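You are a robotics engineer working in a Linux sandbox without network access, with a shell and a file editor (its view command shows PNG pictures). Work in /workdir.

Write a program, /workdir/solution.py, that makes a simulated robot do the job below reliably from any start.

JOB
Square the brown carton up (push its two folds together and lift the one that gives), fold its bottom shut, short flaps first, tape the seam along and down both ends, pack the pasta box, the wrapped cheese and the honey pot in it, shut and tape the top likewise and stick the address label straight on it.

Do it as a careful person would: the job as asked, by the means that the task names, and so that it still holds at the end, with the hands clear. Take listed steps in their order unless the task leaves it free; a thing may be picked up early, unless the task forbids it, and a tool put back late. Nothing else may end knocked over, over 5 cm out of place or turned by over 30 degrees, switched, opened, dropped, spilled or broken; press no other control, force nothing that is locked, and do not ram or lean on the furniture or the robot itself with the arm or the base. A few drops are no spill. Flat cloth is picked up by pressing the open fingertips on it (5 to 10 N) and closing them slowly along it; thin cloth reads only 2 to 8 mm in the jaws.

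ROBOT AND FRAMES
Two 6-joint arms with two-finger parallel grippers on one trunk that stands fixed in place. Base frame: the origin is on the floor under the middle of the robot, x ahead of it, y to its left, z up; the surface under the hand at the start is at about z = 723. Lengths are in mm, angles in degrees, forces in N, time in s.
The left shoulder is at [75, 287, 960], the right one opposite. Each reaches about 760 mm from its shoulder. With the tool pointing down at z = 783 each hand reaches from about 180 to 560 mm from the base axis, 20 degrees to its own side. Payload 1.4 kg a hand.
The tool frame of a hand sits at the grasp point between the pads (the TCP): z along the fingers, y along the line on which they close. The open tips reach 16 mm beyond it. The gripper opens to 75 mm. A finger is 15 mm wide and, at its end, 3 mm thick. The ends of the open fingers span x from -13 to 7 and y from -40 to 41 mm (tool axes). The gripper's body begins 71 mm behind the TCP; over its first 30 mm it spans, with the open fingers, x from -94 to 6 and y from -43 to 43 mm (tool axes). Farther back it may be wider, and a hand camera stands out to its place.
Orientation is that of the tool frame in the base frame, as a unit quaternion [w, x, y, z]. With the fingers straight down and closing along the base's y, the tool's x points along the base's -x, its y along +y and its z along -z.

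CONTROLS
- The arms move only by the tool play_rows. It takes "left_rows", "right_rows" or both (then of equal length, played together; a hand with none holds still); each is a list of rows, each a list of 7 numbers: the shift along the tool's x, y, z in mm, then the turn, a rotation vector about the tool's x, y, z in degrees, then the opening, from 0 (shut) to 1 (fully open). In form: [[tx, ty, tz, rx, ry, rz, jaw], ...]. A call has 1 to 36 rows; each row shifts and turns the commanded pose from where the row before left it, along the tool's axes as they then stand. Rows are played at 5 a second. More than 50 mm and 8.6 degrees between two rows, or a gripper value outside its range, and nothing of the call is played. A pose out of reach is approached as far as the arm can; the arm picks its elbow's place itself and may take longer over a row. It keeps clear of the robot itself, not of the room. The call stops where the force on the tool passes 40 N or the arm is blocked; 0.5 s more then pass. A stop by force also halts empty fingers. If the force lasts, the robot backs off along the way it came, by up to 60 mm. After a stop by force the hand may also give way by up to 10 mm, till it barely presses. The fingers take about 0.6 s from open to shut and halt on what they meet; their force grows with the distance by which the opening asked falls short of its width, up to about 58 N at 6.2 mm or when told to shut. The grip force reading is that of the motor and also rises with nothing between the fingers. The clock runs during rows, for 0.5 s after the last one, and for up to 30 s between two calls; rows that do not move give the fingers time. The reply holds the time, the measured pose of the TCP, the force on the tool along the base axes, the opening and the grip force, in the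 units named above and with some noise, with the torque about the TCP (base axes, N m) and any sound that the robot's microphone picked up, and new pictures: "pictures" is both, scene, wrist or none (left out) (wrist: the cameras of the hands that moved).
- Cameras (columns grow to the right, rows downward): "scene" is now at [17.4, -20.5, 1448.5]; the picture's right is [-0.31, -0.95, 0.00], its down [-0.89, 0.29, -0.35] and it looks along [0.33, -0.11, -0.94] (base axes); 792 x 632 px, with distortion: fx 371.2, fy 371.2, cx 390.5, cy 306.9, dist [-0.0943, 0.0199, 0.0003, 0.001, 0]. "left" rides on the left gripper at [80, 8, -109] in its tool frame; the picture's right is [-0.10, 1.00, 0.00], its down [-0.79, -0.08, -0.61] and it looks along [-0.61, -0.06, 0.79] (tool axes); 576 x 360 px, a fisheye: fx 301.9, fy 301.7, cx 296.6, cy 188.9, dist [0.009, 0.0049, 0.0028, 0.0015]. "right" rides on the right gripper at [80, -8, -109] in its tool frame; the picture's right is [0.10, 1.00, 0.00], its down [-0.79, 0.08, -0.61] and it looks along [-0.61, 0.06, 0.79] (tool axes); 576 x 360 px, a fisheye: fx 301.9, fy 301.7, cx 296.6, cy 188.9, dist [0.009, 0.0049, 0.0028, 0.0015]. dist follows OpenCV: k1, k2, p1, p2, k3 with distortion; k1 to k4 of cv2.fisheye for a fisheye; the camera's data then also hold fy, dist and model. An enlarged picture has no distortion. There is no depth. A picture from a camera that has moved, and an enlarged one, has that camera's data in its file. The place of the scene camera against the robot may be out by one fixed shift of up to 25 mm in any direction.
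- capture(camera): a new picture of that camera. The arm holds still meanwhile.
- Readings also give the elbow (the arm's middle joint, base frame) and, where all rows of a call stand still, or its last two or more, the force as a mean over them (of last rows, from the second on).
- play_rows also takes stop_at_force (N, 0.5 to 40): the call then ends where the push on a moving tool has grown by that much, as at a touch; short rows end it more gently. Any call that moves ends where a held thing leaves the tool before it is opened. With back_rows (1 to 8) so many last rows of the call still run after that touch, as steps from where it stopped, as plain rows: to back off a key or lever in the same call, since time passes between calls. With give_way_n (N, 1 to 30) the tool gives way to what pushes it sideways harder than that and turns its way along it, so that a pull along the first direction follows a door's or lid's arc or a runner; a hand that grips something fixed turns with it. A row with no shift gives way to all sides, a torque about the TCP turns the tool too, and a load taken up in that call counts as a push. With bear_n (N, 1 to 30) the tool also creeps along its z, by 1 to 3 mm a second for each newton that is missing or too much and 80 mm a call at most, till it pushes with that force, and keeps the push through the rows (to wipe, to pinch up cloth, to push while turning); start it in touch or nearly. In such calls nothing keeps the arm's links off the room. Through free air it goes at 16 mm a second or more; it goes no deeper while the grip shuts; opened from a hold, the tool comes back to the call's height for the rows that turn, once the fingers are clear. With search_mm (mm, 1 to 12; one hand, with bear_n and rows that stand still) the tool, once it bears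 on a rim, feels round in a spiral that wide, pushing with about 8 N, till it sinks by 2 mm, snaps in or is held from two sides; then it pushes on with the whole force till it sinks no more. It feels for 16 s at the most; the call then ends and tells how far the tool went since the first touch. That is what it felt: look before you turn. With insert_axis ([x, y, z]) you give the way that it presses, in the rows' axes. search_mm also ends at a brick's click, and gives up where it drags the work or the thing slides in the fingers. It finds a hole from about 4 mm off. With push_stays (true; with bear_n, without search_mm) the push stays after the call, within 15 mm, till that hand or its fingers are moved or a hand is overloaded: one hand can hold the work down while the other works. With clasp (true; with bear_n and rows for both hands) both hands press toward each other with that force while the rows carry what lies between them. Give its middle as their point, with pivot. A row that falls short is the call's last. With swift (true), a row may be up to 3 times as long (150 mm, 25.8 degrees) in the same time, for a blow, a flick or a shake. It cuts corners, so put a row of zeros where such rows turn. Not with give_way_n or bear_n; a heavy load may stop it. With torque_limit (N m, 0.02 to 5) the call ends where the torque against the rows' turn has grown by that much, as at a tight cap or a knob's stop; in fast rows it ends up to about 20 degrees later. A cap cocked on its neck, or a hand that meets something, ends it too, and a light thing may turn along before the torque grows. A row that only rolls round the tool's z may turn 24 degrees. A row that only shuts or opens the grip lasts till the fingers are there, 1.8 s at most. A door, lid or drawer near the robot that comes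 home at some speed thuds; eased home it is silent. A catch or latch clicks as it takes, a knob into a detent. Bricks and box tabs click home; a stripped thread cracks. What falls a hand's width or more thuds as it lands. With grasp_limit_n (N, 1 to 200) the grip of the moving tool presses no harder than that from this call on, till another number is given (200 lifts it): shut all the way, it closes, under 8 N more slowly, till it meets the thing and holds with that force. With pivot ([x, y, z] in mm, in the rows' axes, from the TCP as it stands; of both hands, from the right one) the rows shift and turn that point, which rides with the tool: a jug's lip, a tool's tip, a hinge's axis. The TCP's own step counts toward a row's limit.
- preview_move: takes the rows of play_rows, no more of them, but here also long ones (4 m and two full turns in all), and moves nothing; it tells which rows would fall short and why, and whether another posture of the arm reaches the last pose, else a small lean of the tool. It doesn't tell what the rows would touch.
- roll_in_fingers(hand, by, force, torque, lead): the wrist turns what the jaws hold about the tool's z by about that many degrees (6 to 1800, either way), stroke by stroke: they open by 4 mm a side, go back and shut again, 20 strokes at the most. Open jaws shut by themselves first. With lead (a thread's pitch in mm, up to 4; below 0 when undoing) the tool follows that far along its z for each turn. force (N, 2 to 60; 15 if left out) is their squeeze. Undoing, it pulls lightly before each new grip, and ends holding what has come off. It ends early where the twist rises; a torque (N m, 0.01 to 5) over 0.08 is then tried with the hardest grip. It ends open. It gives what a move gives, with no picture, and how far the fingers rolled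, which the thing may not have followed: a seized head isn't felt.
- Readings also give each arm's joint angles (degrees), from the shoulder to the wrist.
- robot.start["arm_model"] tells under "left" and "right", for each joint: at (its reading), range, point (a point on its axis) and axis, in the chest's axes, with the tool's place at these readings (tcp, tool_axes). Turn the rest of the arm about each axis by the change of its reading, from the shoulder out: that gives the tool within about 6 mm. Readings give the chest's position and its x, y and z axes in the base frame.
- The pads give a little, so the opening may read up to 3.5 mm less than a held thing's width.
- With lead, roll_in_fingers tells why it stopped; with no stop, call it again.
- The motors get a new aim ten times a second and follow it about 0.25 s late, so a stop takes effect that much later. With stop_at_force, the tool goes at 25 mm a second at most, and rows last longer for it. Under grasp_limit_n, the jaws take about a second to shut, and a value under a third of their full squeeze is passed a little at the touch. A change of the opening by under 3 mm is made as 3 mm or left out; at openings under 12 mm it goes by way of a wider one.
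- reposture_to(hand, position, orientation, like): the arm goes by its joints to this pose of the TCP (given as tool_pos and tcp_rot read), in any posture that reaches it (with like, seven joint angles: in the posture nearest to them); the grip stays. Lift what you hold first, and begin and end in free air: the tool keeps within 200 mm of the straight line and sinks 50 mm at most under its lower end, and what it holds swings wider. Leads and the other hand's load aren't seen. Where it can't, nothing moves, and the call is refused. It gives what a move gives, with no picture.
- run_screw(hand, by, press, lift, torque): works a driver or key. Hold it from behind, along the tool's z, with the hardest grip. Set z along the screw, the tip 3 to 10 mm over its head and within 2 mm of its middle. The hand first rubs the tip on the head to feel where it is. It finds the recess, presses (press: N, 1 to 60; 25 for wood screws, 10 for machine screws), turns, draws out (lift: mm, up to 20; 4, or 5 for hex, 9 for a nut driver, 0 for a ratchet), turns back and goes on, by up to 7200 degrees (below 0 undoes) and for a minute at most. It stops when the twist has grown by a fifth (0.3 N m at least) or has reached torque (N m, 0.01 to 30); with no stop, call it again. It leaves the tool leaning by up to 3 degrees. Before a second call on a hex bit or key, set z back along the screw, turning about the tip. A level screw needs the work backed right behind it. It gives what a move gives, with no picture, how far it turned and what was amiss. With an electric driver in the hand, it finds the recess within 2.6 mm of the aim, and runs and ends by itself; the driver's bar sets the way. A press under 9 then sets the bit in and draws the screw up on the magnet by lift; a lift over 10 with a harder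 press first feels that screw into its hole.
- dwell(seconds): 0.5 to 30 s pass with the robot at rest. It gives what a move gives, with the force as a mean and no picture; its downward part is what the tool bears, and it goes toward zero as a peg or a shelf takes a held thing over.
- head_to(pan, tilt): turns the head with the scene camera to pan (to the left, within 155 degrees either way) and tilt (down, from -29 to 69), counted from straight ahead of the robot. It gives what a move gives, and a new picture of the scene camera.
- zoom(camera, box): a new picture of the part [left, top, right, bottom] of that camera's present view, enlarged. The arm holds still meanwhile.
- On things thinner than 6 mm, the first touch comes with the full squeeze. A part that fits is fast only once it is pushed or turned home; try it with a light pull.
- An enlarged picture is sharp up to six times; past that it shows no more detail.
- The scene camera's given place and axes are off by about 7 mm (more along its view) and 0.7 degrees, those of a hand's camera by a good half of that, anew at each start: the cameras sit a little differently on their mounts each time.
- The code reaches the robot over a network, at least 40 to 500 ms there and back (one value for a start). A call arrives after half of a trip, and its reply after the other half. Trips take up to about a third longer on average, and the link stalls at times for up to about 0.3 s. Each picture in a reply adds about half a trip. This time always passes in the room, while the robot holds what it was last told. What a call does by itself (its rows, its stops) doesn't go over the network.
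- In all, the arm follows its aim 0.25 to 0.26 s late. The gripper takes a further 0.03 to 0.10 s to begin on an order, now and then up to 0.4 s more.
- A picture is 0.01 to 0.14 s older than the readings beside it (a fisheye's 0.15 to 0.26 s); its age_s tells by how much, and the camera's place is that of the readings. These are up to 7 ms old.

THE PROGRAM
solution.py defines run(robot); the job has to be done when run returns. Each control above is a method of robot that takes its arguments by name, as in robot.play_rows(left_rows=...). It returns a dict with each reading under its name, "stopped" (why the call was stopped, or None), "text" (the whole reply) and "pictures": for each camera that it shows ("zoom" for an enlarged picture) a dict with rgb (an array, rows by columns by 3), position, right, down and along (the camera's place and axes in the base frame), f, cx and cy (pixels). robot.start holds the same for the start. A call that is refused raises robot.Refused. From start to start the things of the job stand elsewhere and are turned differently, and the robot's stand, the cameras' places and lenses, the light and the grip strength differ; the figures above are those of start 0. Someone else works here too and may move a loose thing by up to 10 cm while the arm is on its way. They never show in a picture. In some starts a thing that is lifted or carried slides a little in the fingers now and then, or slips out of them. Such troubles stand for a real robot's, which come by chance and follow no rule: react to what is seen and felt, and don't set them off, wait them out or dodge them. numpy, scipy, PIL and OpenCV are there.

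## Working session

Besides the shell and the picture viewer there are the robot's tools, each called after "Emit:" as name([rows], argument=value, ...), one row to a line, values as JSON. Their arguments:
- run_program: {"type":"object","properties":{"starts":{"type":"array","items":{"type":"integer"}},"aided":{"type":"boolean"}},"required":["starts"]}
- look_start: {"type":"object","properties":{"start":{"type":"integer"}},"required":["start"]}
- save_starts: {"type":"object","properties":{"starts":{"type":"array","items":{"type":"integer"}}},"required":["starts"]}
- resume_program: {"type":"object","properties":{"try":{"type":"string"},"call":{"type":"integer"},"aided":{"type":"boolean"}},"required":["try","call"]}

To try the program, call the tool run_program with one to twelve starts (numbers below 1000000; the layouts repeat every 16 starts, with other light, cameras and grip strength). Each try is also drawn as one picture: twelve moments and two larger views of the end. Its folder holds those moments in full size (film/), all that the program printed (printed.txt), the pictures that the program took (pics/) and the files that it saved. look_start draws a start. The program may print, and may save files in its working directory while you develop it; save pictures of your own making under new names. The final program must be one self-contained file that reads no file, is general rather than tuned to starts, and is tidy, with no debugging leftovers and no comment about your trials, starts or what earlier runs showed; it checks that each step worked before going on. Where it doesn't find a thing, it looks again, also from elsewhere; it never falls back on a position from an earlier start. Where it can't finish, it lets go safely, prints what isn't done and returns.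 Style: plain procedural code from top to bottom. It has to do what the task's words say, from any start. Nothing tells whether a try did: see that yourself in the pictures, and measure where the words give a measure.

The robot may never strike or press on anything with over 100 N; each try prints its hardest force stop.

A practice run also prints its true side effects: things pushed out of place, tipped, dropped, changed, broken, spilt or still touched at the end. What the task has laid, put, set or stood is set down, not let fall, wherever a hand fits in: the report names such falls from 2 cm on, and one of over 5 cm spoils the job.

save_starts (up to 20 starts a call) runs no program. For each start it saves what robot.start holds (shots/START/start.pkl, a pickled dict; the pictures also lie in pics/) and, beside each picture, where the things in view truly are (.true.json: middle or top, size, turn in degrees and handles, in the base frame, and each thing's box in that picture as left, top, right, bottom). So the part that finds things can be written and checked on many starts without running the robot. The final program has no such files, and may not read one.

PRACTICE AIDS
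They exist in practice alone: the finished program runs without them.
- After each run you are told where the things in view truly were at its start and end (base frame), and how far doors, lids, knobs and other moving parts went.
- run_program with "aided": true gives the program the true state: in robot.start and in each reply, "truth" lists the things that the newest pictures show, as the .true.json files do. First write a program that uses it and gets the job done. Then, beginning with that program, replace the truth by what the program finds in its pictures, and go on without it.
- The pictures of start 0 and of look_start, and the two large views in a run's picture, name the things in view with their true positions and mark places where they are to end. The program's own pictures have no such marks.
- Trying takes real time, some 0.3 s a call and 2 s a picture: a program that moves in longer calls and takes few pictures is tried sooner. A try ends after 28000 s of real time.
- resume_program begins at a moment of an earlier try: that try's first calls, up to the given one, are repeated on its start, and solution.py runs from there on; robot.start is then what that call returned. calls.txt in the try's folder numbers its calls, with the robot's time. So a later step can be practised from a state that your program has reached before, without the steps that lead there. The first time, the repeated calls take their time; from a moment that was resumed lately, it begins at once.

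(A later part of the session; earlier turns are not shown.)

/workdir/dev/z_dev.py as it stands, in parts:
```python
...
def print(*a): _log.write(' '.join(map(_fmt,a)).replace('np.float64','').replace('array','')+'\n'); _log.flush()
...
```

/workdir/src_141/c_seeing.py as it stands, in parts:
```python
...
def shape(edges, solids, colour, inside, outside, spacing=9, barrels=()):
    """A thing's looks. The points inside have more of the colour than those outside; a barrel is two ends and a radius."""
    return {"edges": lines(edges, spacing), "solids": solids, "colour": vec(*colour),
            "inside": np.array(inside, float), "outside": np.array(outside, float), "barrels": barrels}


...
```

```bash
cd /workdir; grep -v '#D' src/h_turn.py; grep -v '#D' src/i_flaps.py; grep -v '#D' src/k_flip.py; grep -v '#D' src/m_top.py
```

```text
# ---------------------------------------------------------------- turning the carton

PINCH = vec(3, 0, 16)


def flap_grip(hand, carton, flap, offset, slant):
    """A pinch on a flap, in the carton's own frame. The fingers come slanting from the hand's side, their roots clear of its edge."""
    middle, own, half = boards(carton)[flap]
    out, along, _ = own.T
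    inward = along * np.sign(-SIDE[hand] * along[1])
    axes = frame(inward * sin(slant) - out * cos(slant), np.cross(out, inward))
    place = middle + out * (half[0] - np.clip(86 * cos(slant) - 13, 19, 28)) + inward * offset
    return carton["axes"].T @ (place - carton["middle"]), carton["axes"].T @ axes


def gripping(carton, grip, up=0, jaw=0):
    return way(carton["middle"] + carton["axes"] @ grip[0] + Z * up, carton["axes"] @ grip[1], jaw, PINCH)


def drawn_back(point, distance, up=0, **changes):
    return shifted(point, Z * up - point["axes"][:, 2] * distance, **changes)


def has_flap(hand):
    return 0.8 < read_gap(hand) < 9


def camera_room(hand, carton, point):
    """How far the hand's camera stays from the carton."""
    camera = carried(hand_balls(hand, 0)[:3], point["place"] - point["axes"] @ point["at"], point["axes"])
    return gap_to_solids(camera, boards(carton).values())


def tumble_ways(carton, flap, place, yaw, hand, offset, slant, dip):
    """Way points for standing a lying carton on its far end: to reach its flap, to pinch it, to carry it and to leave it."""
    grip, middle = flap_grip(hand, carton, flap, offset, slant), carton["middle"]
    old_yaw = heading(boards(carton)[flap][1][:, 0]) + 180
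    ahead, across = turn(Z * old_yaw)[:, :2].T
    edge = vec(*middle[:2], MAT_Z) + ahead * max(ahead @ (m - middle) + np.abs(ahead @ a) @ half for m, a, half in boards(carton).values())

    def tilted(angle):
        return moved(carton, edge + turn(across * angle) @ (middle - edge), turn(across * angle))

    dipped = gripping(tilted(dip), grip)["axes"]
    pinch = [{**gripping(tilted(dip * part), grip, jaw=jaw), "axes": dipped} for part, jaw in ((0, 50), (0.5, 20), (0.7, 0))]
    poses = [moved(carton, tilted(dip)["middle"] + (place - tilted(dip)["middle"]) * min(1, 1.3 * t),
                   turn(Z * wrapped(yaw - old_yaw) * t) @ turn(across * (dip + (90 - dip) * t))) for t in np.linspace(0, 1, 6)]
    carry, end = [gripping(pose, grip, 30) for pose in poses], gripping(poses[-1], grip)
    leave = [{**end, "jaw": 30}, drawn_back(end, 25, 40, jaw=30), drawn_back(end, 60, 45, jaw=30)]
    return [drawn_back(pinch[0], 75), pinch[0]], pinch[1:], carry + [end], leave


def plan_tumble(carton, flap, place, yaw):
    """The hand and the way points that suit a tumble best; nothing if the flap is out of reach."""
    def worth(choice):
        ways = sum(tumble_ways(carton, flap, place, yaw, *choice), [])
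        held = gripping(carton, flap_grip(choice[0], carton, flap, *choice[1:3]))
        return min(ease(choice[0], ways, surroundings()), camera_room(choice[0], carton, held))

    edge, leans = boards(carton)[flap][2][1] - 117, ((60, 15), (60, 25), (65, 15), (65, 25), (60, 35), (65, 35), (70, 25), (70, 35))
    choices = [(hand, offset - edge, slant, dip) for slant, dip in leans for offset in (-10, -35, -60) for hand in SIDE]
    choice, value = choose(choices, worth, 3.5)
    return (choice[0], *tumble_ways(carton, flap, place, yaw, *choice)) if value >= 0 else None


def tumble(hand, reach, pinch, carry, leave):
    """Takes the lying carton by the flap at its upper near edge and stands it on its far end."""
    travel(hand, reach[0])
    check_place()
    settle(hand, within=2)
    move({hand: reach[1:]}, mm=12)
    move({hand: pinch}, mm=6, deg=3, grasp_limit_n=30, rest=0.6)
    if not has_flap(hand):
        move({hand: pinch[::-1] + reach[::-1]}, mm=8)
        raise Trouble("the carton's flap is not caught")
    move({hand: carry[:-1]}, mm=15, deg=4, rest=0.6)
    settle(hand, within=3)
    move({hand: carry[-1:]}, mm=5, rest=0.4)
    move({hand: leave[:1]}, rest=0.6)
    move({hand: leave[1:]}, mm=15)


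def stand_on_far_end(place, yaw):
    """Stands the lying carton up, with its seam at the heading if that can be done in one go."""
    carton = WORLD["carton"]
    side = max(range(4), key=lambda side: wall(carton, side)[0][2])
    across = 90 * (side in (LEFT, RIGHT))
    yaw = yaw if abs(yaw - across) < 30 else across
    plan = plan_tumble(carton, (side, -1), place, yaw - across)
    if plan:
        tumble(*plan)
        look_at_carton(flipped(carton, place, yaw), shear=4, or_else=[carton], anyhow=True)
    elif across and abs(yaw_of(carton)) < 35:
        lean_tube(carry_tube(take_tube(carton)), 96)
    else:
        raise Trouble("the carton's flap is out of reach")


def true_up():
    """Twists the standing carton square by its short flaps."""
    def holding(hand, pitch, shear, up, jaw):
        middle, own, half = boards(carton)[FAR if hand == "left" else NEAR, 1]
        return way(middle + own[:, 0] * (half[0] - 28) + Z * up, pointing(hand, pitch, yaw=yaw_of(carton) - 90 - shear), jaw, PINCH)

    def move_both(*steps, **options):
        move({hand: [holding(hand, pitch, *step) for step in steps] for hand in SIDE}, **options)

    beyond = 0
    for _ in range(4):
        carton = WORLD["carton"]
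        shear = carton["shear"]
        if abs(shear) < 2.5 or carton["upper"].max() > 25:
            return
        pitch = choose((14, 20, 26, 32), lambda pitch: min(ease(hand, [holding(hand, pitch, shear, 55, 40)]) for hand in SIDE), 4)[0]
        for hand in SIDE:
            travel(hand, holding(hand, pitch, shear, 55, 40), rest=0)
        check_place()
        settle(*SIDE, within=2)
        move_both((shear, 0, 40), mm=12, rest=0.4)
        move_both((shear, 0, 0), grasp_limit_n=30, rest=0.8)
        if all(has_flap(hand) for hand in SIDE):
            beyond -= 0.5 * shear
            move_both((shear, 7, 0), (beyond, 7, 0), mm=4, deg=2, rest=3)
            move_both((0, 7, 0), (0, 0, 0), mm=4, deg=2, rest=0.4)
            shear /= 2
        move({hand: [aim(hand, jaw=30)] for hand in SIDE}, rest=0.6)
        move({hand: [aim(hand, 55 * Z)] for hand in SIDE}, mm=14)
        look_at_carton({**carton, "shear": shear}, shear=4, flaps=(12, 12, 5, 5))


def swing_round(place, yaw):
    """Lifts the standing carton by a long flap and sets it down at a place, with its seam at a heading.

    If the right hand cannot reach its flap, the left one brings the carton there and makes only a part of the turn.
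    """
    def stages(part):
        twist = part * (yaw - yaw_of(carton))
        return [moved(carton, carton["middle"] + (place - carton["middle"]) * t, turn(Z * twist * t)) for t in np.linspace(0, 1, 6)]

    def ways(hand, flap, part, offset, slant):
        grip, poses = flap_grip(hand, carton, (flap, 1), offset, slant), stages(part)
        first, last = gripping(carton, grip, jaw=40), gripping(poses[-1], grip, jaw=30)
        return [drawn_back(first, 50, 35), first], [gripping(pose, grip, 20) for pose in poses], [last, drawn_back(last, 50, 45)]

    def worth(choice):
        return min(ease(choice[0], sum(ways(*choice), [])), 7 if choice[0] == "right" else 2)

    carton, holds = WORLD["carton"], (("right", RIGHT, 1.04), ("left", LEFT, 0.2), ("left", LEFT, 0))
    choice, value = choose([(*hold, offset, slant) for hold in holds for slant in (60, 50, 40) for offset in (-10, -35)], worth)
    if value < -5:
        raise Trouble("the carton's flaps are out of reach")
    hand, (reach, carry, leave) = choice[0], ways(*choice)
    travel(hand, reach[0])
    check_place()
    settle(hand, within=2)
    move({hand: reach[1:]}, mm=14)
    move({hand: [aim(hand, jaw=0)]}, grasp_limit_n=30, rest=0.6)
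    if has_flap(hand):
        move({hand: carry}, mm=15, deg=4, rest=0.6)
        settle(hand, within=2)
        move({hand: [{**leave[0], "jaw": 0}]}, mm=5, rest=0.4)
        WORLD["carton"] = stages(choice[2])[-1]
    move({hand: [aim(hand, jaw=30)]}, rest=0.6)
    move({hand: [drawn_back(aim(hand), 50, 45)]}, mm=15)
    look_at_carton(or_else=[carton], anyhow=True)
# ---------------------------------------------------------------- folding flaps

def flap_way(carton, side, angle, radius, axes, newtons=0, along=0, sense=1):
    """The shut fingers on an upper flap that stands at an angle, at a radius from its crease.

    With a sense of 1 they push it shut, from outside; with -1 they push it open.
    """
    _, inward, direction, _ = wall(carton, side)
    out, face = Z * cos(angle) + inward * sin(angle), sense * (inward * cos(angle) - Z * sin(angle))
    corner = TIP + vec(8, 3, 0) * np.tanh(4 * face @ axes)
    return way(hinge(carton, side) + direction * along + out * radius - face * BOARD / 2, axes, 0, corner, face * newtons)


def note_flap(side, angle):
    upper = WORLD["carton"]["upper"].copy()
    upper[side] = angle
    WORLD["carton"] = {**WORLD["carton"], "upper": upper}


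def reach_flaps(sides, finger):
    """Brings each hand behind its flap. finger(hand, side, angle) gives the way points."""
    starts = {hand: finger(hand, side, min(WORLD["carton"]["upper"][side] - 22, 20)) for hand, side in sides.items()}
    for hand, start in starts.items():
        travel(hand, shifted(start, 45 * Z + 20 * SIDE[hand] * Y, axes=turn(-12 * SIDE[hand] * X) @ start["axes"]), rest=0)
    check_place()
    move({hand: [start] for hand, start in starts.items()}, rest=0.6)
    settle(*sides, within=2.5)


def angle_at_finger(hand, side):
    arm = where(hand, aim(hand)["at"]) - hinge(WORLD["carton"], side)
    return wrapped(heading((arm[2], arm @ wall(WORLD["carton"], side)[1])) - 90) + 90


def fold_flaps(sides, finger, last):
    """Folds flaps stage by stage, and no farther if one sticks; gives the angle that they have come to."""
    angles = np.arange(last, min(WORLD["carton"]["upper"][side] for side in sides.values()) - 20, -8)[::-1]
    for stage in np.array_split(angles, len(angles) // 4 + 1):
        move({hand: [finger(hand, side, angle) for angle in stage] for hand, side in sides.items()}, mm=12, rest=0.2)
        if min(angle_at_finger(hand, side) for hand, side in sides.items()) < stage[-1] - 24:
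            break
    for side in sides.values():
        note_flap(side, stage[-1])
    return stage[-1]


def leave_flaps(sides, finger):
    back = {hand: [shifted(finger(hand, side, angle), push=0 * Z) for angle in np.linspace(WORLD["carton"]["upper"][side], 40, 7)]
            for hand, side in sides.items()}
    move({hand: points + [shifted(points[-1], 45 * Z + 25 * SIDE[hand] * Y)] for hand, points in back.items()}, mm=15)


def crease(sides, finger, last, seconds):
    """Folds flaps, one for each hand, and holds them till their creases have set."""
    reach_flaps(sides, finger)
    if fold_flaps(sides, finger, last) == last:
        wait(seconds)
    leave_flaps(sides, finger)


def fold_short_flaps():
    """Folds the short flaps far in, so that they spring back no farther than level."""
    def finger(hand, side, angle):
        axes = pointing(hand, 12, np.interp(angle, (10, 80, 115, 155), (5, 30, 30, 15)), -90, yaw_of(WORLD["carton"]) - 90)
        radius = np.interp(angle, (-20, 20, 70, 115, 150), (62, 58, 70, 61, 54))
        return flap_way(WORLD["carton"], side, angle, radius, axes, np.interp(angle, (-10, 40), (0, 4)))

    for _ in range(3):
        crease({"left": FAR, "right": NEAR}, finger, 160, 22)
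        carton = look_at_carton({**WORLD["carton"], "upper": vec(90, 90, 0, 0)}, flaps=(35, 35, 5, 5))
        if carton["upper"][:2].min() > 82:
            return
    raise Trouble("the short flaps do not stay down")


def long_finger(hand, side, angle):
    axes = pointing(hand, 16 - 6 * SIDE[hand], np.interp(angle, (10, 75), (35, 45)), -20, yaw_of(WORLD["carton"]))
    return flap_way(WORLD["carton"], side, angle, np.interp(angle, (-20, 60), (66, 62)), axes, np.interp(angle, (0, 60), (0, 4)))


def fold_long_flaps():
    for _ in range(3):
        crease({"left": LEFT, "right": RIGHT}, long_finger, 90, 18)
        carton = look_at_carton({**WORLD["carton"], "upper": AJAR}, flaps=(3, 3, 22, 22))
        if carton["upper"][2:].min() > 42:
            return
    raise Trouble("the long flaps do not fold")


def fold_bottom():
    if WORLD["carton"]["upper"][:2].min() < 82:
        stand_up()
        true_up()
        fold_short_flaps()
    if WORLD["carton"]["upper"][2:].max() < 25:
        set_upright(*taping_spot())
    fold_long_flaps()
# ---------------------------------------------------------------- turning the carton over

def fork_ways(grip, yaw, pitch, squeeze=0, out=0):
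    """Both open hands on the carton's long walls, each with the tip of its outer finger; grip lies between these tips."""
    ways = {}
    for hand, s in SIDE.items():
        outward, axes = s * turn(Z * yaw) @ Y, turn(Z * yaw) @ turn(-Y * pitch) @ pointing(hand, 0, 30)
        ways[hand] = way(grip + outward * ((WIDTH + BOARD) / 2 + out), axes, JAW_SPAN, vec(0, s * JAW_SPAN / 2, 16), -squeeze * outward)
    return ways


def move_forks(*steps, **options):
    move({hand: [fork_ways(*step)[hand] for step in steps] for hand in SIDE}, **options)


def stand_on_end(carton):
    """Lifts the carton by its near end, so that it swings down between the fingertips, and sets it on its far end."""
    yaw, seam = yaw_of(carton), carton["axes"][:, 0]
    grip = carton["middle"] - 95 * seam
    end = moved(carton, vec(510, np.clip(grip[1], -20, 40)), turn(Y * 90) @ turn(-Z * yaw))
    down = end["middle"] + 95 * Z
    for hand, point in fork_ways(grip - 30 * seam + 95 * Z, yaw, 45, 0, 45).items():
        travel(hand, point, rest=0)
    check_place()
    move_forks((grip - 15 * seam + 30 * Z, yaw, 58, 0, 26), (grip, yaw, 62, 0, 22), (grip, yaw, 62, 0, 8), mm=14, rest=0.6)
    settle(*SIDE, within=2)
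    move_forks((grip, yaw, 62, 12), mm=6, rest=0.4)
    arc = [down + vec(reach - 131, 0, np.sqrt(255 ** 2 - reach ** 2) - 219) for reach in (15, 50, 80, 105, 131)]
    move_forks((arc[0] + 18 * Z, yaw, 45, 12), (arc[0] + 18 * Z, 0, 12, 12), mm=10, deg=3, rest=0.6)
    move_forks(*[(place, 0, 15, 12) for place in arc], mm=7, rest=0.4)
    move_forks((down, 0, 15), (down, 0, 15, 0, 20), mm=6)
    move_forks((down + vec(-15, 0, 55), 0, 23, 0, 25), (down + vec(-80, 0, 75), 0, 25, 0, 110))
    return end


def set_upright(place, yaw, leeway=1.0):
    """Brings the carton, however it lies, to stand at a place with its open end up and its seam at a heading."""
    for _ in range(8):
        carton = WORLD["carton"]
        if is_lying(carton):
            stand_on_far_end(place, yaw)
        elif is_shut(carton):
            look_at_carton(stand_on_end(carton), flaps=1, or_else=[carton], anyhow=True)
        elif norm((carton["middle"] - place)[:2]) > 12 * leeway or abs(yaw_of(carton) - yaw) > 3.5 * leeway:
            swing_round(place, yaw)
            leeway *= 1.25
        else:
            return
    raise Trouble("the carton does not get to its place")


def taping_spot():
    """The place and heading at which the carton is shut: there the arm can hold the tape gun nearly upright at its far end."""
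    x, y, _ = WORLD["mat"]
    place = vec(np.clip(x - 88, 406, 422), np.clip(y + 45, -25, 30), 0)
    return place, 13.5 + place[1] / 12


def stand_up():
    """Stands the carton up, bottom uppermost, with a short flap toward each hand."""
    x, y, _ = WORLD["mat"]
    set_upright(vec(np.clip(x - 50, 420, 440), np.clip(0, y - 80, y + 80), 0), 90, 3.5)


def turn_over():
    """Turns the carton from its open flaps onto its taped bottom, by way of its far end."""
    set_upright(*taping_spot())
# ---------------------------------------------------------------- shutting the top

def fold_near_flap():
    """The near flap has room in front of the goods to be folded far in, so that it stays down."""
    def finger(hand, side, angle):
        radius = np.interp(angle, (-20, 25, 60, 120, 150), (64, 58, 60, 58, 54))
        axes = pointing(hand, np.interp(angle, (110, 155), (14, 8)), 8, 0, yaw_of(WORLD["carton"]))
        return flap_way(WORLD["carton"], side, angle, radius, axes, np.interp(angle, (-10, 40), (0, 4)))

    for _ in range(3):
        before = WORLD["carton"]["upper"]
        crease({"right": NEAR}, finger, 158, 22)
        if look_at_carton({**WORLD["carton"], "upper": vec(before[FAR], 90, *before[2:])}, flaps=(5, 35, 6, 6))["upper"][NEAR] > 82:
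            return
    raise Trouble("the near flap does not stay down")


def top_finger(hand, side, angle):
    if side != FAR:
        return long_finger(hand, side, angle)
    axes = pointing(hand, np.interp(angle, (-10, 90), (42, 18)), np.interp(angle, (20, 80), (22, 10)), 0, yaw_of(WORLD["carton"]))
    return flap_way(WORLD["carton"], side, angle, np.interp(angle, (-20, 40), (70, 58)), axes, np.interp(angle, (-10, 40), (0, 4)), -33)


def fold_top():
    """The goods keep the far flap from being folded far in, so one hand holds it down till a long flap lies on it."""
    if WORLD["carton"]["upper"][NEAR] < 82:
        fold_near_flap()
    for _ in range(3):
        reach_flaps({"right": FAR, "left": LEFT}, top_finger)
        fold_flaps({"right": FAR}, top_finger, 96)
        wait(8)
        fold_flaps({"left": LEFT}, top_finger, 90)
        move({"right": [aim("right", 25 * Z, push=0 * Z), shifted(top_finger("right", FAR, 30), 60 * Z - 50 * X, push=0 * Z)]}, mm=15)
        crease({"right": RIGHT}, top_finger, 90, 18)
        leave_flaps({"left": LEFT}, top_finger)
        if look_at_carton({**WORLD["carton"], "upper": vec(88, 92, 52, 52)}, flaps=(8, 3, 22, 22))["upper"][2:].min() > 42:
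            return
    raise Trouble("the top flaps do not fold")
```

```bash
cd /workdir; python3 - <<'E'
import glob,cv2,numpy as np,json
d='runs/141_start212/pics/'
fs=sorted(glob.glob(d+'*_zoom.png'))
a=cv2.imread(sorted(glob.glob('runs/141_start228/pics/*_zoom.png'))[0])
print(len(fs),fs[-3:],a.shape)
c=[f for f in sorted(glob.glob('pics/*')) if 'sheet' in f.lower() or 'instr' in f.lower()]; print(c)
ims=[cv2.imread(fs[-2]),cv2.imread(fs[-1])]
h=640; cv2.imwrite('pics/m.png',np.hstack([(255*(cv2.resize(i,(i.shape[1]*h//i.shape[0],h))/255)**0.75).astype(np.uint8) for i in ims]))
E
```

```text
72 ['runs/141_start212/pics/532_zoom.png', 'runs/141_start212/pics/552_zoom.png', 'runs/141_start212/pics/553_zoom.png'] (632, 792, 3)
[]
```

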